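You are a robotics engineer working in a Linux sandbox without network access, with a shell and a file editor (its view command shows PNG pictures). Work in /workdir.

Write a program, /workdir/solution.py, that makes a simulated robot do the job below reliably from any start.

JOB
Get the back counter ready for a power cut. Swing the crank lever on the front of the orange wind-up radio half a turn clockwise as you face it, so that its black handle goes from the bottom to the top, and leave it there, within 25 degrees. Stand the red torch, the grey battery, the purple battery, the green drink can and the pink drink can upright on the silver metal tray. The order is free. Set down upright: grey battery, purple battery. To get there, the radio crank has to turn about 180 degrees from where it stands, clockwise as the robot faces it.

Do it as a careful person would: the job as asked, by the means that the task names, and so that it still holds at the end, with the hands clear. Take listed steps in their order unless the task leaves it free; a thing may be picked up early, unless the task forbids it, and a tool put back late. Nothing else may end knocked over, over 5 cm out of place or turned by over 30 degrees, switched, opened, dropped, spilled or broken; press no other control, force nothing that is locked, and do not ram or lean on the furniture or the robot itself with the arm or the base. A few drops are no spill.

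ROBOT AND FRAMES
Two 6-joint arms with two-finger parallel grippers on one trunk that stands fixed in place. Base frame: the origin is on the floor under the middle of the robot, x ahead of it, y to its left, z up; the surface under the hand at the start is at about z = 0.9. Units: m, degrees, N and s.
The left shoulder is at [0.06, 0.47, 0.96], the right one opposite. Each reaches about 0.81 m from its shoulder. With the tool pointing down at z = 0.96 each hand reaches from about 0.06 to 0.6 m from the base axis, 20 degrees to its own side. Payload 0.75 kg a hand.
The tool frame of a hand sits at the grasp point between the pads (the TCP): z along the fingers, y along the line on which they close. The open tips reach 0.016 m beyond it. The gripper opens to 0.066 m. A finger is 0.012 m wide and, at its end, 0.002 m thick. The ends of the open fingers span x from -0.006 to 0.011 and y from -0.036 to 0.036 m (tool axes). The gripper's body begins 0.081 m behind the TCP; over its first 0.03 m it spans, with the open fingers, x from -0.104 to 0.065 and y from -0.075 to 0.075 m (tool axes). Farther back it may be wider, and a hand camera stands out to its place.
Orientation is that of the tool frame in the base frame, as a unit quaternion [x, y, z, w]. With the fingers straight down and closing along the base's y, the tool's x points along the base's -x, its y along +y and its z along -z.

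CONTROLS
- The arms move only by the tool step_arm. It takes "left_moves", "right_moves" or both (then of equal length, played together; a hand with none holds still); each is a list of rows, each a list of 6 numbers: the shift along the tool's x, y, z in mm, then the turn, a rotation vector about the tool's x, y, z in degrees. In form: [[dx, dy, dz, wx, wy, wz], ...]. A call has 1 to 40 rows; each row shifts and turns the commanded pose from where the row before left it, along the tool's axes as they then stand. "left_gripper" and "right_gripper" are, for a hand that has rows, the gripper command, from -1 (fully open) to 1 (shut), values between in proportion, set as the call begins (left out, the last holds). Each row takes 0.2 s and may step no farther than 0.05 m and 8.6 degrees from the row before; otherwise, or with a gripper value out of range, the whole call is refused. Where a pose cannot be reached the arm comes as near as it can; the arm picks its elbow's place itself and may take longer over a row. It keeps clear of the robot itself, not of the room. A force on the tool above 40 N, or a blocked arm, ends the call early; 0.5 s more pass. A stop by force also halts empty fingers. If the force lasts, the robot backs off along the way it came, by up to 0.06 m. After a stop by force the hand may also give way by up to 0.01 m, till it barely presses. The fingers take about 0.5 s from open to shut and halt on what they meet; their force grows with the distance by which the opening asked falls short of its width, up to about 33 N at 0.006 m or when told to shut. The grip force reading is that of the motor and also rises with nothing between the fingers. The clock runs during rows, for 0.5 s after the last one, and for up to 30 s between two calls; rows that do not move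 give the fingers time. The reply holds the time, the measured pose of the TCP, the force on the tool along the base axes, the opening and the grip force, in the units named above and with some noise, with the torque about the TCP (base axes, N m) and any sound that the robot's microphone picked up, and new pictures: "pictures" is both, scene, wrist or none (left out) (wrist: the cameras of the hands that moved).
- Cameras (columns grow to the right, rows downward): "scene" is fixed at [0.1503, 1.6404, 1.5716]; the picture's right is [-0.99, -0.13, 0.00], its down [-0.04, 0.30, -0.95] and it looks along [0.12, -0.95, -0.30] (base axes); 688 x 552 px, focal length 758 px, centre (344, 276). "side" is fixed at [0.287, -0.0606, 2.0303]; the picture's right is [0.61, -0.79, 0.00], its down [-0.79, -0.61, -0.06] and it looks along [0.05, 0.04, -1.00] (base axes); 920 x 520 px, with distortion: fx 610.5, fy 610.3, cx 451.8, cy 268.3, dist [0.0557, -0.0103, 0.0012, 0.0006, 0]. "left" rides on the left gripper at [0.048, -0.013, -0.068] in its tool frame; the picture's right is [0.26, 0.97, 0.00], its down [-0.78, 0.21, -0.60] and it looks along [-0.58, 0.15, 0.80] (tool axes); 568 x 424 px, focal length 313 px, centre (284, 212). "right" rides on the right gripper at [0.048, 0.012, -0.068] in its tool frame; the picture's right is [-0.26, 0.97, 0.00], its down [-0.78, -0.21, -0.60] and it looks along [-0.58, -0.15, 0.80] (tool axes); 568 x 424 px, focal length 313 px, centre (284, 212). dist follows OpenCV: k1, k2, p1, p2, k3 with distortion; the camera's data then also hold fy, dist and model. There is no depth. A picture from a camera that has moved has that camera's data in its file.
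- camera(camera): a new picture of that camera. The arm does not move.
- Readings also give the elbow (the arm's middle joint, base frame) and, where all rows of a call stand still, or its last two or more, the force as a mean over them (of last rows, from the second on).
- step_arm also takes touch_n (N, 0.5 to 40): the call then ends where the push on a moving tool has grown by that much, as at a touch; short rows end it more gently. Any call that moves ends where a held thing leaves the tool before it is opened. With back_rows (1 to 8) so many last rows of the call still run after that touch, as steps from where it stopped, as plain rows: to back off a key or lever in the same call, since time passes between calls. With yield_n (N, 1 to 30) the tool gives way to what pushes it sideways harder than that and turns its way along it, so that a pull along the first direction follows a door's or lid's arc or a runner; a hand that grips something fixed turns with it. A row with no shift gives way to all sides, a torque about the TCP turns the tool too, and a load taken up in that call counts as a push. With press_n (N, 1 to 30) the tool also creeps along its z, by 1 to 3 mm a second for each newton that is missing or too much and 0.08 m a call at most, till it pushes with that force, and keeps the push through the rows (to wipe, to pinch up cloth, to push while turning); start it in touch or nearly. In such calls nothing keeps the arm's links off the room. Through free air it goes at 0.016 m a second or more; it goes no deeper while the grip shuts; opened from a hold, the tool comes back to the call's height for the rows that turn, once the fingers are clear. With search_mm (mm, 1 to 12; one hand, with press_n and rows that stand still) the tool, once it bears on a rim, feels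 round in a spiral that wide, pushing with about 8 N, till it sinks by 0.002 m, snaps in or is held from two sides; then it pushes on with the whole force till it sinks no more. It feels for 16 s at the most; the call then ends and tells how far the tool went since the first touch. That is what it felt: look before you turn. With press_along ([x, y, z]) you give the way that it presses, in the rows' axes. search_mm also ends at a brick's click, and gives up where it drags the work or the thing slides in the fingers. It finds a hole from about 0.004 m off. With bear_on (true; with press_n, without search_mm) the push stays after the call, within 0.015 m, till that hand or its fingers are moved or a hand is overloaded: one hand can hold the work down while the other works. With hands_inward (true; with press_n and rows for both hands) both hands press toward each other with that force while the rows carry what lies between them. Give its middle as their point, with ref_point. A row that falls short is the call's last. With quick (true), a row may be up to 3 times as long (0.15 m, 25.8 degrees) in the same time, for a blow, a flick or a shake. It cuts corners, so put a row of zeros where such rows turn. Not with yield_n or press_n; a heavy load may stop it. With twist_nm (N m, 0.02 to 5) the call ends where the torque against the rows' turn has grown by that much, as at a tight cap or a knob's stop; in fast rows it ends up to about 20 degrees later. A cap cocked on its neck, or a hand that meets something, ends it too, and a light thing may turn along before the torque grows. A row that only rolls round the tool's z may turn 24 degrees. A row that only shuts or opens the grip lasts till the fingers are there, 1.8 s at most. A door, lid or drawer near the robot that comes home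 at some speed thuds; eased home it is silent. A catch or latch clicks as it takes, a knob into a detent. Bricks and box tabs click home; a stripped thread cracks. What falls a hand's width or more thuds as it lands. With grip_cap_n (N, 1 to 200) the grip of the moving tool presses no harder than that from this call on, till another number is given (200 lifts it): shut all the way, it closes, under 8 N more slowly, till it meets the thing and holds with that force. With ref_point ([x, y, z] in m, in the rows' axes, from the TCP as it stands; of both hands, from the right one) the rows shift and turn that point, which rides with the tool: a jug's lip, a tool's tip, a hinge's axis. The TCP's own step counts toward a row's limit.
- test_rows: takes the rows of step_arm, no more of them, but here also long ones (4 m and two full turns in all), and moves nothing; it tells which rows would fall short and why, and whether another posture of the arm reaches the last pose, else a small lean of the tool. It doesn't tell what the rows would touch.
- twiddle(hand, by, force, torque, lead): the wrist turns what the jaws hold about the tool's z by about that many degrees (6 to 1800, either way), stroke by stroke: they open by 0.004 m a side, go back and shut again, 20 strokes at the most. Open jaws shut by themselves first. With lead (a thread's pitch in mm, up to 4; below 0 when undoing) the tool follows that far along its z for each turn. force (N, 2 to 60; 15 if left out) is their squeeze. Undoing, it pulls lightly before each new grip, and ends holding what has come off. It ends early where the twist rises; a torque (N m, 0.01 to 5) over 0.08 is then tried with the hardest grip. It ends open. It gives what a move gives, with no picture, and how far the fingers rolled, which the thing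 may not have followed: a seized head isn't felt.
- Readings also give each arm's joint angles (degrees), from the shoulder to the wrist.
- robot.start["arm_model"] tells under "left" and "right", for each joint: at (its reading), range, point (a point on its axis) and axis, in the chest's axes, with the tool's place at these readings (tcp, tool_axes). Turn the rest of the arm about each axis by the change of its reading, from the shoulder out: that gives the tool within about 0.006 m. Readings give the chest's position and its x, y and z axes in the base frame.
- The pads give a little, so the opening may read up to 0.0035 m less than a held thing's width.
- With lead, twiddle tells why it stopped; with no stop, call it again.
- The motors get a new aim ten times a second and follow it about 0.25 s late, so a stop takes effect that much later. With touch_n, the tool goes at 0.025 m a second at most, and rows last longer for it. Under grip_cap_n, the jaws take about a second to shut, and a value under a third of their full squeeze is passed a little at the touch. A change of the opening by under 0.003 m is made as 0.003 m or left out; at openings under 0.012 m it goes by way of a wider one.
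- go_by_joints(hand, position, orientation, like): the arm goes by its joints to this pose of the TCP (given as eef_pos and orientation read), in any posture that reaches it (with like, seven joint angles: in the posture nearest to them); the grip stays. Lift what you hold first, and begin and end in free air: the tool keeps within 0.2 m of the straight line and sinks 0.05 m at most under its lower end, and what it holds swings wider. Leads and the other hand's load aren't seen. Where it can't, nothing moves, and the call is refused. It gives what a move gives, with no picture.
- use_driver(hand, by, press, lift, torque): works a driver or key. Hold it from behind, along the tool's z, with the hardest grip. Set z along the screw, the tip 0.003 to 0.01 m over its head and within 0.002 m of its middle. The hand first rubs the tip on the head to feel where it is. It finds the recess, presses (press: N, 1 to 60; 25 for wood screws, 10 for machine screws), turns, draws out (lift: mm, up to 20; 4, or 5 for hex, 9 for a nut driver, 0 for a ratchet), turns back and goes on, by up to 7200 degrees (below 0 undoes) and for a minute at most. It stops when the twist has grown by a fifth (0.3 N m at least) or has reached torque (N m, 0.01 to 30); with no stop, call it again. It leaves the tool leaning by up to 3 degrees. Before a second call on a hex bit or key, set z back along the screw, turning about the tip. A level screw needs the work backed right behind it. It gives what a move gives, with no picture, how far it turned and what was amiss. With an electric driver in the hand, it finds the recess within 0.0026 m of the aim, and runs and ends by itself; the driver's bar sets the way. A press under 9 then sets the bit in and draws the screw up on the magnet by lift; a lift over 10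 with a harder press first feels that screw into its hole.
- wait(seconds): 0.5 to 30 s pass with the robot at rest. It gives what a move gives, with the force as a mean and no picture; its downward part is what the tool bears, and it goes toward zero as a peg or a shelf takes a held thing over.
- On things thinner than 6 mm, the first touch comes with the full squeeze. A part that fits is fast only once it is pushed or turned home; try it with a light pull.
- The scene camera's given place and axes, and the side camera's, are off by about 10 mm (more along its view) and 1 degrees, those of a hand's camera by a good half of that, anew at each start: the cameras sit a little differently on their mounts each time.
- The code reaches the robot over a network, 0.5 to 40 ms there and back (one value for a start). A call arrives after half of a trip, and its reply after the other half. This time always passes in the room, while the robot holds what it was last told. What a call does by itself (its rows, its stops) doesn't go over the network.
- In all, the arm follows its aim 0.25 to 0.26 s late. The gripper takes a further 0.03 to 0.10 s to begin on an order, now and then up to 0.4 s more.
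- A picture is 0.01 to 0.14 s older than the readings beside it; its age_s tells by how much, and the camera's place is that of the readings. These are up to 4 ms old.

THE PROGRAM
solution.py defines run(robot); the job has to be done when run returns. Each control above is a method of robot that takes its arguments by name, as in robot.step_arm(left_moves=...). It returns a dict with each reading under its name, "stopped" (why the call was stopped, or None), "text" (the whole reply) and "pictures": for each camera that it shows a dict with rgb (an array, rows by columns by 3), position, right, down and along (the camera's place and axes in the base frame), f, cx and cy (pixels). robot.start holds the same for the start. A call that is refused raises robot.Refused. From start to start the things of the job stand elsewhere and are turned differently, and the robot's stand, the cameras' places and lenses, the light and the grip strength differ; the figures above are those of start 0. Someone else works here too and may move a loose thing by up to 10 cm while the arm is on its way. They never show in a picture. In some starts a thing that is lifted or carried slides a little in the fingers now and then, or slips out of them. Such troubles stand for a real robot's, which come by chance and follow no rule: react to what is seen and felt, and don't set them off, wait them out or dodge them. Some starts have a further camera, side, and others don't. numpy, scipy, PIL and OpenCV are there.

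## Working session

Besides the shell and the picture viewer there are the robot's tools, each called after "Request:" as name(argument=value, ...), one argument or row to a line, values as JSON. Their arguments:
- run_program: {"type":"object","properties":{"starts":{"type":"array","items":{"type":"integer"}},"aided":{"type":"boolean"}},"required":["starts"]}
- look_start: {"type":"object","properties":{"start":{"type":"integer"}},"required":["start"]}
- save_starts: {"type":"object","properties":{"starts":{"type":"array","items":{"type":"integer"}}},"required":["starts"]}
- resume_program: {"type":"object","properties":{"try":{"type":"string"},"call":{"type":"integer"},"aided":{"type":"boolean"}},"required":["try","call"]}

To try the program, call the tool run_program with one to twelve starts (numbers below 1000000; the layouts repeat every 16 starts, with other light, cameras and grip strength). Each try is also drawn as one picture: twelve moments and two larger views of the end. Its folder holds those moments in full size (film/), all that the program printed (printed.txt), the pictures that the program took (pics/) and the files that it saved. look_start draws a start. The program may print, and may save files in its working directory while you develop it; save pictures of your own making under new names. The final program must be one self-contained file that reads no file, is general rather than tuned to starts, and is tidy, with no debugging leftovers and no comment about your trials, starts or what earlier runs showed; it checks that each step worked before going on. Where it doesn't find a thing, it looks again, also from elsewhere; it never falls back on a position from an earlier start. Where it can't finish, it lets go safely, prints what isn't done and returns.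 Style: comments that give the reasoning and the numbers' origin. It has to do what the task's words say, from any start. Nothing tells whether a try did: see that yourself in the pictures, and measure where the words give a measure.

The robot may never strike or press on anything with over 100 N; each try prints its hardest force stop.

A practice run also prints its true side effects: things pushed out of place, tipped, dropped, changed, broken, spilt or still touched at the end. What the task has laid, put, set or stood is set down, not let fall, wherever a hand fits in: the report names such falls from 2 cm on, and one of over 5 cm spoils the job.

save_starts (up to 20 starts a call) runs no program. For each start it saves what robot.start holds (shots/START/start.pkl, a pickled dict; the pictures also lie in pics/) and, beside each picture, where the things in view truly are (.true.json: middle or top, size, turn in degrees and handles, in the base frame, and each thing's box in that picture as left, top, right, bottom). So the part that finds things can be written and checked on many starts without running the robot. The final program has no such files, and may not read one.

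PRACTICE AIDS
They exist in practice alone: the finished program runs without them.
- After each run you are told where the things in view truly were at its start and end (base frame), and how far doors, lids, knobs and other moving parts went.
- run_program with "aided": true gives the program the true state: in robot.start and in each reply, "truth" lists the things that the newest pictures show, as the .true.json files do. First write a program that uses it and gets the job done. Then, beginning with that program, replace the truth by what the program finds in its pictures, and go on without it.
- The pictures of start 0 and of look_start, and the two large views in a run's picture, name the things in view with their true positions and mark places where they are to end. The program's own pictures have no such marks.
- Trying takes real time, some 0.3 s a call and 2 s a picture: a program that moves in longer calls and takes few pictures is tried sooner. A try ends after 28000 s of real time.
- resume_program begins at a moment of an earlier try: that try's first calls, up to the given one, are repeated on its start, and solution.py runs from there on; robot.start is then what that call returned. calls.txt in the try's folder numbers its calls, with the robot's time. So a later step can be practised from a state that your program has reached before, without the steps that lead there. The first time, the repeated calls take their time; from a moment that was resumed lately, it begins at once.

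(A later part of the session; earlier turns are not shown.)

```bash
cd /workdir && cat src/00_head* src/10_geom* src/20_view*
```

```text
"""Get the back counter ready for a power cut: swing the radio's crank from the bottom to the top, and
stand the torch, two batteries and two cans on the tray.

Everything is found with the two hand cameras, by fitting models of the things to the edges and colours
in their pictures. A picture tells where a thing is from the hand, so the errors of the arm's readings
mostly cancel when the fingers go there.

The job runs as a loop: plan the order, hands, grasps and spots for what is left; look closely; do the
first step; look whether it worked. After a setback the hands get clear, the thing is looked for anew
and the plan is made again. At the end everything is looked at once more.

Lengths are in metres, forces in newtons, and angles in degrees unless said otherwise.
"""
from collections import Counter, defaultdict, namedtuple
from copy import copy
from functools import lru_cache

import cv2
import numpy as np
from scipy.spatial.transform import Rotation

TOP = 0.9                       # height of the counter
UP = np.array([0.0, 0.0, 1.0])
HANDS = ("left", "right")
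SHOULDER = {"left": np.array([0.06, 0.47, 0.96]), "right": np.array([0.06, -0.47, 0.96])}
INWARD = {"left": -1, "right": 1}   # sign of the azimuths that point toward the other arm
OPEN = 0.066                    # widest opening of a gripper
UPPER_ARM, FOREARM, WRIST_TO_TCP = 0.3059, 0.3, 0.2     # from robot.start["arm_model"]
RNG = np.random.default_rng(0)


# ---------------------------------------------------------------- geometry

def unit(v):
    return v / (np.linalg.norm(v, axis=-1, keepdims=True) + 1e-12)


def turn(vector):
    """Rotation matrix of a rotation vector in radians."""
    return cv2.Rodrigues(np.asarray(vector, float).reshape(3))[0]


def turn_vector(matrix):
    return Rotation.from_matrix(matrix).as_rotvec()


def tool_axes(poses):
    """Axes of poses given as (x, y, z, azimuth, lean, roll): the fingers lean from straight down
    toward the azimuth, and with no roll they close along a level line."""
    azimuth, lean, roll = (np.radians(poses[..., k:k + 1]) for k in (3, 4, 5))
    ahead = np.cos(azimuth) * [1, 0, 0] + np.sin(azimuth) * [0, 1, 0]
    left, z = np.cross(UP, ahead), np.sin(lean) * ahead - np.cos(lean) * UP
    x = np.cross(left, z)
    return np.stack([np.cos(roll) * x + np.sin(roll) * left, np.cos(roll) * left - np.sin(roll) * x, z], -1)


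def make_poses(points, azimuth, lean, roll=0.0):
    return np.stack(np.broadcast_arrays(*np.moveaxis(points, -1, 0), azimuth, lean, roll), -1).astype(float)


def shifted(poses, shift):
    return poses + np.concatenate([shift, 0 * shift], -1)


def backed(poses, distance):
    return shifted(poses, -distance * tool_axes(poses)[..., 2])


def heading(vector):
    return np.degrees(np.arctan2(vector[..., 1], vector[..., 0]))


def wrapped(degrees):
    return (degrees + 180) % 360 - 180


def at_height(points, z):
    level = np.asarray(points, float)[..., :2]
    return np.concatenate([level, np.full_like(level[..., :1], z)], -1)


def level_distance(a, b):
    return float(np.hypot(a[0] - b[0], a[1] - b[1]))


def elbow_for(hand, wrist):
    """Where the elbow is, and the angles of the shoulder (from upright) and of the elbow."""
    span = wrist - SHOULDER[hand]
    length = np.linalg.norm(span, axis=-1)
    inner, outer = (np.arccos(np.clip((a ** 2 + length ** 2 - b ** 2) / (2 * a * length), -1, 1))
                    for a, b in ((UPPER_ARM, FOREARM), (FOREARM, UPPER_ARM)))
    pitch = np.arccos(span[..., 2] / length) - inner
    upper = np.sin(pitch)[..., None] * unit(span * [1, 1, 0]) + np.cos(pitch)[..., None] * UP
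    return SHOULDER[hand] + UPPER_ARM * upper, np.stack([pitch, inner + outer], -1)


def wrist_joints(hand, tcp, axes):
    """The axes of the three joints that meet in the wrist, as columns."""
    wrist = tcp - WRIST_TO_TCP * axes[:, 2]
    forearm = unit(wrist - elbow_for(hand, wrist)[0])
    return np.array([forearm, unit(np.cross(forearm, axes[:, 2])), axes[:, 2]]).T


def ramp(x, zero, one):
    return np.clip((x - zero) / (one - zero), 0, 1)


def maximise(score, start, spread, rounds, samples=192):
    """Cross-entropy search: (best value, best row) of a function that scores many rows at once."""
    mean, root = np.array(start, float), np.diag(spread)
    best = mean
    for _ in range(rounds):
        rows = mean + RNG.normal(size=(samples, len(mean))) @ root.T
        rows[0] = best
        values = score(rows)
        elite = rows[np.argsort(-values)[:samples // 8]]
        best, steps, mean = elite[0], elite - mean, elite.mean(0)
        root = np.linalg.cholesky(0.5 * steps.T @ steps / len(steps) + 0.25 * root @ root.T)
    return float(values.max()), best


# ---------------------------------------------------------------- pictures

DIRECTIONS = 12     # edge directions that are told apart
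TILT_NOISE = 0.022  # radians by which the tilt that one picture shows differs from the hand's usual one


def log_colours(rgb, blur):
    """Log brightness, log red/green and log green/blue. The ratios hardly change with the light;
    the 14 keeps the grain of dark pixels out of them."""
    x = np.log(cv2.GaussianBlur(rgb.astype(np.float32), (0, 0), blur) + 14)
    return x.mean(2), x[..., 0] - x[..., 1], x[..., 1] - x[..., 2]


def colour_maps(rgb):
    """How much each pixel is of each colour, 0 to 1. The limits lie between the ratios that the
    paints show: wood (0.3, 0.45), radio (0.63, 0.8), torch (1.25, 0.1), purple cell (0.55, -0.7),
    bare metal and grey (0.05, 0.05), pink can (0.65, 0.15; 0.27, -0.14 where it mirrors the ceiling)."""
    light, rg, gb = log_colours(rgb, 1.2)
    lit = ramp(light, 3.6, 4.0)
    grey = ramp(np.hypot(rg - 0.04, 1.3 * (gb - 0.04)), 0.3, 0.17) * lit
    return {
        "grey": grey,
        "dark grey": grey * ramp(light - np.percentile(light, 80), -0.15, -0.35),
        "red": ramp(rg, 0.7, 0.9) * ramp(gb, 0.65, 0.45),
        "pink": ramp(rg, 0.38, 0.5) * ramp(rg, 1.0, 0.85) * ramp(rg - gb, 0.03, 0.2) * ramp(gb, -0.3, -0.15),
        "pale pink": ramp(rg, 0.1, 0.2) * ramp(rg, 0.65, 0.5) * ramp(gb, 0.02, -0.06) * ramp(gb, -0.5, -0.35),
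        "green": ramp(0.35 * gb - rg, 0.0, 0.15) * ramp(gb, 0.1, 0.25),
        "purple": ramp(gb, -0.05, -0.3) * ramp(rg, 0.0, 0.15),
        "orange": ramp(rg, 0.42, 0.52) * ramp(gb, 0.52, 0.66),
        "blue": ramp(rg, -0.1, -0.25) * ramp(gb, -0.15, -0.3),
        "black": ramp(light, 4.4, 4.0) * ramp(np.hypot(rg, gb), 0.55, 0.35),
    }


def edge_maps(rgb):
    """One map for each direction, near 1 on the ridge of an edge that runs that way: a set with
    narrow ridges, and one with wide ridges for rough searches."""
    x = cv2.GaussianBlur(rgb.astype(np.float32), (0, 0), 0.9)
    light = x.mean(2)
    layers = np.dstack([light, 1.5 * cv2.GaussianBlur(np.diff(x, axis=2), (0, 0), 0.9)])
    ambient = 8 * (cv2.GaussianBlur(light, (0, 0), 4)[..., None] + 14)     # 8 is Sobel's gain
    gx = cv2.Sobel(layers, cv2.CV_32F, 1, 0) / ambient
    gy = cv2.Sobel(layers, cv2.CV_32F, 0, 1) / ambient
    xx, yy, xy = (gx * gx).sum(2), (gy * gy).sum(2), (gx * gy).sum(2)
    energy = xx + yy + 1e-9
    # A slope of 3 % a pixel counts half: more than the wood's grain, less than any outline.
    ridge = (energy / cv2.dilate(energy, np.ones((3, 3), np.uint8))) ** 2 * energy / (energy + 0.03 ** 2)
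    narrow, wide = np.empty((2, DIRECTIONS, *light.shape), np.float16)
    for k, angle in enumerate(np.linspace(0, 2 * np.pi, DIRECTIONS, endpoint=False, dtype=np.float32)):
        thin = ridge * np.clip(((xx - yy) * np.cos(angle) + 2 * xy * np.sin(angle)) / energy, 0, 1) ** 4
        thick = cv2.dilate(thin, cv2.getStructuringElement(cv2.MORPH_ELLIPSE, (5, 5)))
        narrow[k] = 1.4 * cv2.GaussianBlur(thin, (0, 0), 0.7)
        # Lettering is edge all over once widened, so half of the neighbourhood's mean is taken off.
        wide[k] = 1.3 * cv2.GaussianBlur(thick, (0, 0), 1.5) - 0.65 * cv2.blur(thick, (19, 19))
    return narrow, wide


def finger_outlines(width):
    """Corners of each finger as its hand's camera sees it (tool frame): the outer edge, the tip
    and the inner edge. Triangulated from pictures at several openings."""
    corners = np.array([[0.0147, 0.0206, -0.0285], [0.0055, 0.0015, 0.016],
                        [-0.0043, 0.0, 0.016], [-0.0195, 0.004, -0.0285]]) + [0, width / 2, 0]
    return corners, corners * [1, -1, 1]


class Bias:
    """How a hand truly stands against its readings. The TCP itself is read well, but each wrist joint
    is off by a few degrees. That is learnt, by least squares, from how the upright things and the
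    square radio appear."""

    def __init__(self, hand):
        self.hand, self.mount = hand, np.zeros(3)       # the camera's shift from its given place
        self.weights, self.evidence = np.diag(np.radians([2.5, 1.8, 4.0]) ** -2), np.zeros(3)

    def tilt(self, tcp, axes):
        """The rotation vector from the axes as read to the true ones, and how far that may be off."""
        joints, spread = wrist_joints(self.hand, tcp, axes), np.linalg.inv(self.weights)
        return joints @ spread @ self.evidence, np.sqrt(np.trace(joints @ spread @ joints.T) / 3 + TILT_NOISE ** 2)

    def learn(self, view, tilt):
        """Take in the tilt that a view had left; an upright thing tells only its x and y."""
        rows = wrist_joints(self.hand, view.tcp, view.tool)[:len(tilt)]
        self.weights += rows.T @ rows / TILT_NOISE ** 2
        self.evidence += rows.T @ (view.tilt[:len(tilt)] + tilt) / TILT_NOISE ** 2


class View:
    """A picture of a hand's camera, made ready for matching models against it."""

    def __init__(self, picture, pose, width, bias):
        self.picture, self.bias, (self.tcp, self.tool) = picture, bias, pose
        self.rgb, self.focal, self.centre = picture["rgb"], picture["f"], np.array([picture["cx"], picture["cy"]])
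        self.colours = {name: np.float16(shade) for name, shade in colour_maps(self.rgb).items()}
        self.align()
        free = np.zeros(self.rgb.shape[:2], np.uint8)
        free[1:-1, 1:-1] = 1
        for corners in finger_outlines(width):
            a, b, c, d = self.project(self.tcp + corners @ (turn(self.tilt) @ self.tool).T)
            cv2.fillPoly(free, [np.int32([b + 6 * (a - b), b, c, c + 6 * (d - c)])], 0)
        self.free = cv2.erode(free, np.ones((7, 7), np.uint8))

    def align(self):
        """Place the camera by what is known of its hand's bias now."""
        self.tilt, self.doubt = self.bias.tilt(self.tcp, self.tool)
        self.axes = turn(self.tilt) @ np.array([self.picture[name] for name in ("right", "down", "along")]).T
        self.eye = self.tcp + turn(self.tilt) @ (self.picture["position"] - self.tcp + self.tool @ self.bias.mount)
        return self

    def without(self, patches):
        """The same view with some patches, and the black of an arm, counted as out of sight."""
        view = copy(self)
        view.free = self.free * (cv2.dilate(np.float32(self.colours["black"]), np.ones((5, 5), np.uint8)) < 0.5)
        for patch in patches:
            cv2.fillConvexPoly(view.free, patch, 0)
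        return view

    def project(self, points):
        local = (points - self.eye) @ self.axes
        return local[..., :2] / np.maximum(local[..., 2:], 0.002) * self.focal + self.centre

    def index(self, pixels):
        rows, columns = self.free.shape
        return (np.clip(pixels[..., 1], 0, rows - 1).astype(int),
                np.clip(pixels[..., 0], 0, columns - 1).astype(int))

    def shows(self, point):
        return (abs(self.project(point) - self.centre) < self.centre).all()

    @lru_cache(maxsize=1)       # they take 15 MB, so only those of the picture in use are kept
    def edges(self):
        """Edge maps of the picture in its full size, halved, and halved again."""
        return [edge_maps(cv2.resize(self.rgb, None, fx=scale, fy=scale, interpolation=cv2.INTER_AREA))
                for scale in (1, 0.5, 0.25)]

    def edge_match(self, points, tangents, weights, shrink, wide):
        """(share of an outline that lies on edges, share of it that is in sight)."""
        pixels = self.project(points)
        along = self.project(points + 0.01 * tangents) - pixels
        weights = weights * np.sqrt(np.hypot(along[..., 0], along[..., 1]))
        direction = np.round(np.arctan2(along[..., 0], -along[..., 1]) * DIRECTIONS / np.pi).astype(int)
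        i, j = self.index(pixels)
        seen = weights * self.free[i, j] / (weights.sum(-1, keepdims=True) + 1e-9)
        found = self.edges()[shrink][wide][direction % DIRECTIONS, i >> shrink, j >> shrink]
        return (seen * found).sum(-1), seen.sum(-1)

    def colour_match(self, colour, points, weights=1.0):
        """(share of the points that show a colour, share of them that is in sight)."""
        i, j = self.index(self.project(points))
        weights = np.broadcast_to(weights, i.shape)
        seen = weights * self.free[i, j] / (weights.sum(-1, keepdims=True) + 1e-9)
        return (seen * self.colours[colour][i, j]).sum(-1), seen.sum(-1)


def fit_mount(hand, pictures, pose):
    """How far the camera sits from its given place (tool frame), told by where the black fingers
    show. Several pictures are merged, so that the ground behind the fingers is bright all round."""
    merged = dict(pictures[-1], rgb=np.percentile([p["rgb"] for p in pictures], 75, axis=0))
    view = View(merged, pose, OPEN, Bias(hand))
    dark = (1 / (1 + (merged["rgb"].max(2) / 100) ** 6)).astype(np.float32)
    points, normals = [], []
    for side, (a, b, c, d) in zip((-1, 1), finger_outlines(OPEN)):
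        for start, end, count in ((b + 0.6 * (a - b), b, 20), (b, c, 10), (c, c + 0.8 * (d - c), 20)):
            line = view.tcp + np.linspace(start, end, count) @ view.tool.T
            du, dv = unit(view.project(line[-1]) - view.project(line[0]))
            points += list(line)
            normals += [[side * dv, -side * du]] * count
    points, normals, mount = np.array(points), np.array(normals), np.zeros(3)
    for blur, spread in ((12, 0.006), (4, 0.002), (1.5, 0.0006)):
        soft = cv2.GaussianBlur(dark, (0, 0), blur)

        def contrast(mounts):
            pixels = view.project(points - (mounts @ view.tool.T)[:, None])
            return (soft[view.index(pixels - blur * normals)] - soft[view.index(pixels + blur * normals)]).mean(1)

        quality, mount = maximise(contrast, mount, [spread] * 3, 8)
    return quality, mount
```

```bash
cd /workdir && cat src/30_solids* src/40_fixtures*
```

```text
# ---------------------------------------------------------------- the things that stand

class Solid:
    """A shape that is round about an axis.

    sides: (radius, height, radius, height) of each stretch of its profile.
    rings: (radius, height, face, weight) of each circle that shows as an edge; face is 1 or -1
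           where it bounds an end face, whose far half shows from that end as well.
    head:  (radius, height) of a wide part that can hide the rest.
    """

    def __init__(self, sides, rings, head=None):
        self.sides, self.head = np.array(sides), head
        self.radius, self.height = self.sides[:, [0, 2]].max(), max(ring[1] for ring in rings)
        samples = []
        for r0, z0, r1, z1 in sides:
            count = max(2, round((z1 - z0) / 0.006))
            samples += [(r0 + (r1 - r0) * t, z0 + (z1 - z0) * t, (r1 - r0) / (z1 - z0), (z1 - z0) / count)
                        for t in (np.arange(count) + 0.5) / count]
        self.profile = np.array(samples).T
        self.rings = np.array([(*ring, a) for ring in rings for a in (np.arange(24) + 0.5) * np.pi / 12]).T

    def frame(self, eye, foot, axis):
        """Axes with z along the shape and x toward the camera, and the camera's x and z in them."""
        level = ((eye - foot) * axis).sum(-1, keepdims=True)
        toward = eye - foot - level * axis
        away = np.linalg.norm(toward, axis=-1, keepdims=True) + 1e-9
        return np.stack([toward / away, np.cross(axis, toward / away), axis], -2), away, level

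    def in_sight(self, local, away, level):
        if self.head is None:
            return 1.0
        x, y, z = np.moveaxis(local, -1, 0)
        t = (self.head[1] - z) / (level - z + 1e-9)
        return ~((t > 0.002) & (t < 1) & (np.hypot(x + (away - x) * t, y * (1 - t)) < self.head[0]))

    def outline(self, eye, foot, axis):
        """Points, tangents and weights of the edges that show, for many poses at once."""
        axes, away, level = self.frame(eye, foot, axis)
        r, z, slope, step = self.profile
        cos = np.clip((r + slope * (level - z)) / away, -1, 1)     # where the line of sight grazes it
        sin, one = np.sqrt(1 - cos * cos), np.ones_like(cos)
        points = [np.stack([r * cos, s * r * sin, z * one], -1) for s in (1, -1)]
        tangents = [np.stack([slope * cos, s * slope * sin, one], -1) * step[:, None] for s in (1, -1)]
        weights = [sin > 0.2] * 2
        r, z, face, weight, a = self.rings
        each = np.ones_like(away)[..., None]
        points.append(np.stack([r * np.cos(a), r * np.sin(a), z], -1) * each)
        tangents.append(np.stack([-r * np.sin(a), r * np.cos(a), 0 * a], -1) * each * np.pi / 12)
        weights.append(weight * ((np.cos(a) * away > r) | (face * (level - z) > 0)))
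        points, tangents, weights = (np.concatenate(x, 1) for x in (points, tangents, weights))
        return foot[:, None] + points @ axes, tangents @ axes, weights * self.in_sight(points, away, level)

    def band(self, eye, foot, axis, low, high):
        """Points on the surface between two heights and points just beside it, each with weights."""
        axes, away, level = self.frame(eye, foot, axis)
        if low == high:     # the top face, which shows from above only
            around = np.arange(8) * np.pi / 4
            for radii in ((0.3, 0.65), (1.25,)):
                local = np.array([[r * self.radius * np.cos(a), r * self.radius * np.sin(a), low]
                                  for r in radii for a in around])
                yield foot[:, None] + local @ axes, 1.0
            return
        z = np.linspace(low, high, max(2, round((high - low) / 0.015)))
        r = np.interp(z, self.profile[1], self.profile[0])
        graze = np.arccos(np.clip(r / away, 0, 1))
        for grow, shares in ((0.0, (-0.6, -0.3, 0.0, 0.3, 0.6)), (0.005, (-1, 1))):
            local = np.concatenate([np.stack([(r + grow) * np.cos(s * graze), (r + grow) * np.sin(s * graze),
                                              z + 0 * graze], -1) for s in shares], 1)
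            yield foot[:, None] + local @ axes, self.in_sight(local, away, level)


# Profiles as measured in close pictures.
CAN = Solid([(0.029, 0.0094, 0.029, 0.1186), (0.029, 0.1186, 0.0263, 0.126)],
            [(0.029, 0.0094, -1, 0.7), (0.029, 0.0175, 0, 1.0), (0.029, 0.1175, 0, 1.0), (0.0263, 0.127, 0, 0.5),
             (0.024, 0.134, 1, 1.3)])
TORCH = Solid([(0.0178, 0.0, 0.0178, 0.014), (0.0167, 0.014, 0.0167, 0.07), (0.0157, 0.07, 0.0157, 0.1043),
               (0.0157, 0.1043, 0.0256, 0.126), (0.0256, 0.126, 0.0256, 0.1385), (0.0265, 0.1385, 0.0265, 0.15)],
              [(0.0178, 0.0, -1, 1.0), (0.0265, 0.1385, 0, 1.0), (0.0265, 0.15, 1, 0.7)], head=(0.0265, 0.1385))
CELL = Solid([(0.0165, 0.0, 0.0165, 0.0585)], [(0.0165, 0.0, -1, 1.0), (0.0163, 0.0585, 1, 1.0)])

# Each thing's shape, and its colours as (colour, from height, to height, weight). The cans'
# labels are partly cream and mirror the wood, so their own colour weighs more where it shows.
LOOKS = {
    "red torch": (TORCH, [("red", 0.005, 0.132, 0.75), ("black", 0.141, 0.148, 0.25)]),
    "grey battery": (CELL, [("dark grey", 0.006, 0.052, 1.0)]),
    "purple battery": (CELL, [("purple", 0.006, 0.055, 1.0)]),
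    "green can": (CAN, [("green", 0.022, 0.114, 0.7), ("pink", 0.022, 0.114, -0.7), ("grey", 0.131, 0.131, 0.7)]),
    "pink can": (CAN, [("pink", 0.022, 0.114, 0.6), ("green", 0.022, 0.114, -0.7), ("grey", 0.131, 0.131, 0.7)]),
}
# A thing that lies is lit from above, which makes it paler, and a can's lid then mirrors the wood.
LYING_COLOURS = {
    "grey battery": [("grey", 0.006, 0.052, 0.8)],
    "green can": [("green", 0.022, 0.114, 1.0), ("grey", 0.119, 0.125, 0.3)],
    "pink can": [("pale pink", 0.022, 0.114, 2.0), ("red", 0.022, 0.114, -1.0), ("grey", 0.119, 0.125, 0.3)],
}
# The score, and the share of its outline, that a sighting needs to be believed on its own. By name and
# whether it lies, they are set above what a look-alike reaches: the radio's grille for a grey battery that
# stands, the tray's rim and the key tags for one that lies, and the basket's side for a torch that lies.
USUAL_PROOF = 0.72, 0.24
PROOF = {("grey battery", False): (0.72, 0.44), ("grey battery", True): (0.92, 0.5), ("red torch", True): (0.84, 0.5)}
PRIOR = 0.004           # what a pose one usual error off costs, as a share of the outline
COUNTER_GRID = np.mgrid[0.22:0.8:0.006, -0.9:0.9:0.006].reshape(2, -1).T


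def lies(axis):
    return axis[2] < 0.7


def colours_of(name, axis):
    return LYING_COLOURS.get(name, LOOKS[name][1]) if lies(axis) else LOOKS[name][1]


def colour_score(view, name, foot, axis):
    """High where a thing in this pose shows its colours and what lies beside it doesn't."""
    solid, bands = LOOKS[name][0], colours_of(name, axis[0])
    total = 0.0
    for colour, low, high, weight in bands:
        inside, beside = solid.band(view.eye, foot, axis, low, high)
        found, seen = view.colour_match(colour, *inside)
        total = total + weight * found / np.maximum(seen, 0.6)
        if weight > 0:
            found, seen = view.colour_match(colour, *beside)
            total = total - 0.6 * weight * found / np.maximum(seen, 0.3)
    return total


def peaks(rows, values, apart, count):
    """The best rows whose first two columns lie apart from each other."""
    chosen, values = [], values.copy()
    while len(chosen) < count and len(values) and values.max() > 0.3:
        chosen.append(rows[values.argmax()])
        values[np.linalg.norm(rows[:, :2] - chosen[-1][:2], axis=1) < apart] = -1
    return chosen


def middle_of(solid, place, axis):
    """The middle of a thing that stands or lies at a place on the counter."""
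    return at_height(place, TOP + (solid.radius if lies(axis) else solid.height / 2))


def place_error(view, point):
    """How far a seen place may be off: the hand's own error, and its tilt's over the distance."""
    return 0.004 + (view.doubt + 0.005) * np.linalg.norm(point - view.tcp)


class Sighting:
    """Where one picture shows a thing.

    foot, axis:  its pose as it appears from the hand; the fingers go by this.
    place:       the spot under its middle, with what is left of the camera's tilt taken out.
    error:       how far that may be off. At a flat angle of view, a small error in the camera's
                 tilt shifts a thing a long way along the line of sight.
    sure:        seen from above or from near by, so that this can't have happened.
    rise:        how much higher it appears than it would on the counter.
    clear:       good enough to be believed on its own.
    """

    def __init__(self, view, name, foot, axis, place, expected):
        solid = LOOKS[name][0]
        self.view, self.name, self.foot, self.axis, self.place = view, name, foot, axis, at_height(place, TOP)
        middle = foot + axis * solid.height / 2
        self.range, steep = np.linalg.norm(middle - view.eye), unit(view.eye - middle)[2]
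        self.error = place_error(view, middle) * 0.6 / np.clip(steep, 0.15, 0.6)
        self.sure = steep > 0.6 or self.range < 0.2
        self.rise = middle[2] - middle_of(solid, place, axis)[2]
        points, tangents, weights = solid.outline(view.eye, foot[None], axis[None])
        edges, seen = view.edge_match(points, tangents, weights, shrink_for(view, solid, middle, 110), False)
        self.seen = float(seen[0])
        self.enough = self.seen > (0.33 if expected else 0.6)      # less of it will do where it is known to be
        self.edges = float(edges[0]) / max(self.seen, 0.45 if expected else 0.6)
        self.colour = float(colour_score(view, name, foot[None], axis[None])[0])
        self.score = self.edges + 0.5 * self.colour
        least_score, least_edges = PROOF.get((name, lies(axis)), USUAL_PROOF)
        self.clear = self.score > least_score and self.edges > least_edges
        self.hull = cv2.convexHull(np.float32(np.clip(view.project(points[0]), -2000, 2000)))

    def agrees(self, other):
        """Whether this fits another sighting, or what is believed of the thing."""
        return (lies(self.axis) == lies(other.axis)
                and level_distance(self.place, other.place) < 1.3 * (self.error + other.error))

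    def overlap(self, other):
        """The share of this one's patch in the picture that the other's covers."""
        return cv2.intersectConvexConvex(self.hull, other.hull)[0] / (cv2.contourArea(self.hull) + 1e-6)


def shrink_for(view, solid, middle, pixels):
    """How often to halve the picture till the thing is no wider than so many pixels."""
    width = 2 * solid.radius * view.focal / np.linalg.norm(middle - view.eye)
    return int(np.clip(np.ceil(np.log2(width / pixels)), 0, 2))


def fit_thing(view, name, place, axis=UP, trust=None):
    """Fit a thing near a place and an axis. The rows are x and y, a stretch along the line of sight
    and two tilts. For an upright thing these stand for the camera's error; a lying one may point
    anywhere, and it slopes a little where it rests on its head or on the tray's rim."""
    solid = LOOKS[name][0]
    seed, lying = middle_of(solid, place, axis), lies(axis)
    across, doubts = ([np.cross(UP, axis), UP], [0.5, 0.07]) if lying else (np.eye(3)[:2], view.doubt)

    def poses(rows):
        middle = view.eye + (at_height(rows, seed[2]) - view.eye) * np.exp(rows[:, 2:3])
        axes = unit(axis + rows[:, 3:] @ across)
        level = middle if lying else middle + np.cross(np.cross(axes, UP), middle - view.tcp)
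        return middle - axes * solid.height / 2, axes, level

    def score(rows, pixels, wide):
        foot, axes, level = poses(rows)
        edges, seen = view.edge_match(*solid.outline(view.eye, foot, axes), shrink_for(view, solid, seed, pixels), wide)
        odd = ((rows[:, 3:] / doubts) ** 2).sum(1) + ((level[:, 2] - seed[2]) / 0.007) ** 2
        if trust:
            odd += ((level - seed)[:, :2] ** 2).sum(1) / trust ** 2
        return edges + 0.3 * (1 - seen) + 0.3 * colour_score(view, name, foot, axes) - PRIOR * odd

    spread = [solid.radius / 3, solid.radius / 3, 0.04, 0.15 if lying else 0.03, 0.03]
    best, row = -9.0, None
    for _ in range(3):      # labels hold many edges, so one search alone can get stuck
        _, rough = maximise(lambda rows: score(rows, 60, True), [*seed[:2], 0, 0, 0], spread, 6)
        value, fine = maximise(lambda rows: score(rows, 110, False), rough, [0.001, 0.001, 0.02, 0.02, 0.02], 7, 128)
        if value > best:
            best, row = value, fine
        if best < 0.42:     # not worth another search
            break
    return Sighting(view, name, *(x[0] for x in poses(row[None])), expected=bool(trust))


def best_seeds(view, name, middles, axes, shortlist):
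    """(place, axis) for the few poses that look most like the thing: a shortlist by colour, then by
    its rough outline as well."""
    if not len(middles):
        return []
    solid = LOOKS[name][0]
    feet = middles - axes * solid.height / 2
    values = colour_score(view, name, feet, axes)
    middles, feet, axes, values = (x[np.argsort(-values)[:shortlist]] for x in (middles, feet, axes, values))
    shrinks = np.array([shrink_for(view, solid, middle, 45) for middle in middles])
    for shrink in set(shrinks):
        k = shrinks == shrink
        values[k] = 0.5 * values[k] + view.edge_match(*solid.outline(view.eye, feet[k], axes[k]), shrink, True)[0]
    return [(row[:3], row[3:]) for row in peaks(np.c_[middles, axes], values, 1.2 * solid.radius, 3)]


def standing_seeds(view, name):
    """Where on the counter the picture suggests the thing standing."""
    solid, bands = LOOKS[name]
    feet = at_height(COUNTER_GRID, TOP)
    feet = feet[np.linalg.norm(feet - view.eye, axis=1) < 0.8]
    colour = "grey" if solid is CAN else bands[0][0]
    heights = np.array([0.92, 0.96, 1.0] if solid is CAN else [0.25, 0.5, 0.75]) * solid.height
    feet = feet[view.colour_match(colour, feet[:, None] + heights[:, None] * UP)[0] > 0.25]
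    return best_seeds(view, name, feet + UP * solid.height / 2, np.tile(UP, (len(feet), 1)), 600)


def lying_seeds(view, name, last):
    """Where the picture suggests the thing lying, within a roll of its last place. The two ends of a
    can or a cell look much alike, but what topples ends with its top away from where it stood."""
    solid = LOOKS[name][0]
    middles = at_height(COUNTER_GRID, TOP + solid.radius)
    middles = middles[np.linalg.norm(middles - last.place, axis=1) < 0.3]
    around = 0.6 * solid.radius * np.array([[0, 0, 0], [1, 0, 0], [-1, 0, 0], [0, 1, 0], [0, -1, 0]])
    middles = middles[view.colour_match(colours_of(name, 0 * UP)[0][0], middles[:, None] + around)[0] > 0.15]
    angles = np.tile(np.radians(np.arange(0, 360, 15)), len(middles))
    middles, axes = np.repeat(middles, 24, 0), np.c_[np.cos(angles), np.sin(angles), 0 * angles]
    likely = (solid is TORCH) | ((axes * (last.axis if lies(last.axis) else middles - last.place)).sum(1) > 0)
    return best_seeds(view, name, middles[likely], axes[likely], 6000)

# ---------------------------------------------------------------- tray, boxes and radio

# Colour, length, width and height of the tray and of the two boxes that a hand could meet.
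BOXES = {"tray": ("grey", 0.39, 0.27, 0.018), "basket": ("red", 0.345, 0.255, 0.065),
         "cash box": ("blue", 0.168, 0.25, 0.085)}


def box_score(views, name, rows, margins):
    """For rows of (x, y, yaw): how much of the box's border shows its colour inside and another
    outside, summed over the views."""
    colour, length, width, height = BOXES[name]
    along, across = np.linspace(-0.43, 0.43, 10) * length, np.linspace(-0.4, 0.4, 7) * width
    border = np.array([(u, s * width / 2, 0, s) for s in (1, -1) for u in along]
                      + [(s * length / 2, v, s, 0) for s in (1, -1) for v in across])
    phase = np.exp(1j * rows[:, 2:3])
    centre = rows[:, :1] + 1j * rows[:, 1:2]
    edge, outward = centre + phase * (border[:, 0] + 1j * border[:, 1]), phase * (border[:, 2] + 1j * border[:, 3])
    total = np.zeros(len(rows))
    for view in views:
        # The outline runs along the foot of the sides that face the camera and the top of the others.
        facing = ((view.eye[0] + 1j * view.eye[1] - edge) * outward.conj()).real > 0
        z = TOP + height * np.where(facing, name == "tray", 1.0)
        for margin in margins:
            inner, outer = (view.index(view.project(np.stack([p.real, p.imag, z], -1)))
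                            for p in (edge - margin * outward, edge + margin * outward))
            contrast = np.float32(view.colours[colour][inner]) - view.colours[colour][outer]
            total += (view.free[inner] * view.free[outer] * contrast).mean(1) / len(margins)
        core = centre + 0.5 * (edge - centre)
        found, seen = view.colour_match(colour, np.stack([core.real, core.imag, 0 * z + TOP + height / 2], -1))
        total -= 0.5 * (seen - found)
    return total


def fit_box(views, name, near=None, within=0.0):
    """(score, (x, y, yaw)) of a box anywhere on the counter, or within some way of an earlier pose."""
    if near is None:
        rows = np.mgrid[0.32:0.8:0.025, -0.95:1.0:0.025, 0:np.pi:np.pi / 14].reshape(3, -1).T
        middles = np.c_[rows[:, :2], np.full(len(rows), TOP + 0.02)][:, None]
        around = np.array([[0.05, 0, 0], [-0.05, 0, 0], [0, 0.05, 0], [0, -0.05, 0]])
        rows = rows[sum(view.colour_match(BOXES[name][0], middles + around)[0] for view in views) > 0.4]
    else:
        limits = within * np.array([1, 1, 5])
        rows = near + limits * np.mgrid[-1:1:13j, -1:1:13j, -1:1:9j].reshape(3, -1).T
    if not len(rows):
        return 0.0, None

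    def score(rows, margins=(0.005, 0.012, 0.02)):
        # A side that is out of sight can't place the box, so it stays where it was in that respect.
        drift = 0 if near is None else (((rows - near) / limits) ** 2).sum(1)
        return box_score(views, name, rows, margins) - 0.03 * drift

    values = np.concatenate([score(part, [0.025]) for part in np.array_split(rows, 1 + len(rows) // 3000)])
    return max((maximise(score, seed, [0.015, 0.015, 0.1], 8, 128) for seed in peaks(rows, values + 9, 0.04, 3)),
               key=lambda result: result[0])


# The radio is bolted square to the counter. Its parts are given from the crank's pivot on its
# front, as measured in close pictures.
PIVOT_HEIGHT = 0.985
CRANK_RADIUS = 0.05
KNOB_DEPTH = 0.066      # from the front to the middle of the black handle
HUB_FRONT, KNOB_FRONT, LEVER_FRONT, LEVER_HALF = 0.024, 0.074, 0.0226, 0.0092
KNOB = Solid([(0.0104, 0.0, 0.0104, 0.018)], [(0.0104, 0.0, 0, 0.5), (0.0104, 0.018, 1, 1.0)])
HUB = Solid([(0.0141, 0.0, 0.0141, 0.01)], [(0.0141, 0.01, 1, 1.0)])
PANELS = [(-0.038, 0.0312, 0.0725, 0.0915),     # display: y from and to, z from and to
          (0.0694, 0.1326, 0.0826, 0.094),      # name plate
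          (0.08, 0.14, -0.0726, 0.0008)]        # grille
ORANGE_SPOTS = np.array([[0, y, z] for y in (-0.055, -0.03, 0.035, 0.06) for z in (-0.06, -0.03, 0.03, 0.055)]
                        + [[0, y, 0.018] for y in (0.085, 0.125)] + [[0, 0.05, 0.085], [0, -0.052, 0.08]])


def crank_arm(degrees):
    """From the pivot toward the handle; 0 is down, and clockwise as the robot faces it passes +y."""
    angle = np.radians(degrees)
    return np.stack([0 * angle, np.sin(angle), -np.cos(angle)], -1)


def handle_offset(degrees):
    return CRANK_RADIUS * crank_arm(degrees) - [KNOB_DEPTH, 0, 0]


def radio_colours(view, pivot, axes):
    """High where the front is orange, and its panels and what lies beside it aren't."""
    def orange(local):
        found, seen = view.colour_match("orange", pivot[:, None] + np.asarray(local, float) @ axes)
        return found + 0.3 * (1 - seen)

    beyond = [[0.04, y, z] for y in (-0.13, 0.2) for z in (-0.04, 0.04)] + [[0, y, -0.105] for y in (-0.03, 0.1)]
    total = orange(ORANGE_SPOTS) - 0.5 * orange(beyond) - 0.3 * orange([[-HUB_FRONT, 0, 0]])
    for y0, y1, z0, z1 in PANELS:
        total -= 0.2 * orange([[0, y0 + t * (y1 - y0), (z0 + z1) / 2] for t in (0.15, 0.5, 0.85)])
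    return total


def radio_outline(view, pivot, axes, angle):
    """Points, tangents and weights of the panels' borders, the hub, the lever and the handle."""
    corners = np.array([[[0, y0, z0], [0, y1, z0], [0, y1, z1], [0, y0, z1]] for y0, y1, z0, z1 in PANELS])
    lines = np.roll(corners, -1, 1) - corners
    local = (corners + np.linspace(0.1, 0.9, 5)[:, None, None, None] * lines).reshape(-1, 3)
    parts = [(pivot[:, None] + local @ axes, np.tile(lines.reshape(-1, 3) / 5, (5, 1)) @ axes,
              np.full((len(pivot), len(local)), 0.7))]
    out = -axes[:, 0]
    arm, side = ((crank_arm(a)[:, None] @ axes)[:, 0] for a in (angle, angle + 90))
    parts.append(HUB.outline(view.eye, pivot + (HUB_FRONT - HUB.height) * out, out))
    parts.append(KNOB.outline(view.eye, pivot + CRANK_RADIUS * arm + (KNOB_FRONT - KNOB.height) * out, out))
    reach = np.linspace(0.017, 0.037, 6)[:, None]
    for s in (1, -1):
        line = (pivot + LEVER_FRONT * out + s * LEVER_HALF * side)[:, None] + reach * arm[:, None]
        parts.append((line, 0 * line + 0.004 * arm[:, None], np.ones(line.shape[:2])))
    return [np.concatenate(x, 1) for x in zip(*parts)]


class RadioSighting:
    """The radio in one picture, looked for anywhere or within `trust` of a known pivot.

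    place:   its pivot, with the camera's tilt taken out.
    handle:  the black handle as it appears from the hand.
    angle:   the crank's angle against the radio's own panels.
    """

    def __init__(self, view, near=None, trust=0.01):
        seed = near
        if near is None:
            grid = np.mgrid[0.55:0.85:0.012, -0.45:0.45:0.008, -0.032:0.033:0.008].reshape(3, -1).T + PIVOT_HEIGHT * UP
            seed = grid[radio_colours(view, grid, np.eye(3)).argmax()]
        shrink = int(CRANK_RADIUS * view.focal / np.linalg.norm(seed - view.eye) > 50)

        def poses(rows):
            pivot, axes = rows[:, :3], Rotation.from_rotvec(rows[:, 3:6]).as_matrix().transpose(0, 2, 1)
            handle = pivot + (handle_offset(rows[:, 6])[:, None] @ axes)[:, 0]
            return pivot, axes, handle, view.tcp + (axes @ (pivot - view.tcp)[..., None])[..., 0]

        def score(rows, shrink, wide):
            pivot, axes, handle, place = poses(rows)
            edges, seen = view.edge_match(*radio_outline(view, pivot, axes, rows[:, 6]), shrink, wide)
            black = view.colour_match("black", handle[:, None] + 0.005 * np.r_[np.eye(3), -np.eye(3)])[0]
            odd = (rows[:, 3:6] ** 2).sum(1) / view.doubt ** 2 + ((place[:, 2] - PIVOT_HEIGHT) / 0.01) ** 2
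            if near is not None:
                odd += ((place - near)[:, :2] ** 2).sum(1) / trust ** 2
            return edges + 0.3 * (1 - seen) + 0.3 * radio_colours(view, pivot, axes) + 0.15 * black - PRIOR * odd

        # Every eighth of a turn is tried, so the angle doesn't depend on what the hand believes it did.
        results = [(0.0, np.array([*seed, 0, 0, 0, angle])) for angle in range(0, 360, 45)]
        for keep, level, wide, spread in ((8, shrink, True, [0.01, 0.007, 0.007, 0.03, 0.03, 0.03, 15]),
                                          (3, 0, True, [0.004, 0.002, 0.002, 0.02, 0.02, 0.02, 8]),
                                          (3, 0, False, [0.002, 0.001, 0.001, 0.02, 0.02, 0.02, 4])):
            results = [maximise(lambda rows: score(rows, level, wide), row, spread, 9) for _, row in results[:keep]]
            results.sort(key=lambda result: -result[0])
        row = results[0][1]
        pivot, axes, handle, place = poses(row[None])
        edges, seen = view.edge_match(*radio_outline(view, pivot, axes, row[None, 6]), 0, False)
        self.score = float(edges[0]) / max(float(seen[0]), 0.5)
        self.angle = (row[6] + 90) % 360 - 90
        self.handle, self.place = handle[0], at_height(place[0], PIVOT_HEIGHT)
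        self.view, self.tilt, self.error = view, -row[3:6], place_error(view, pivot[0])
```

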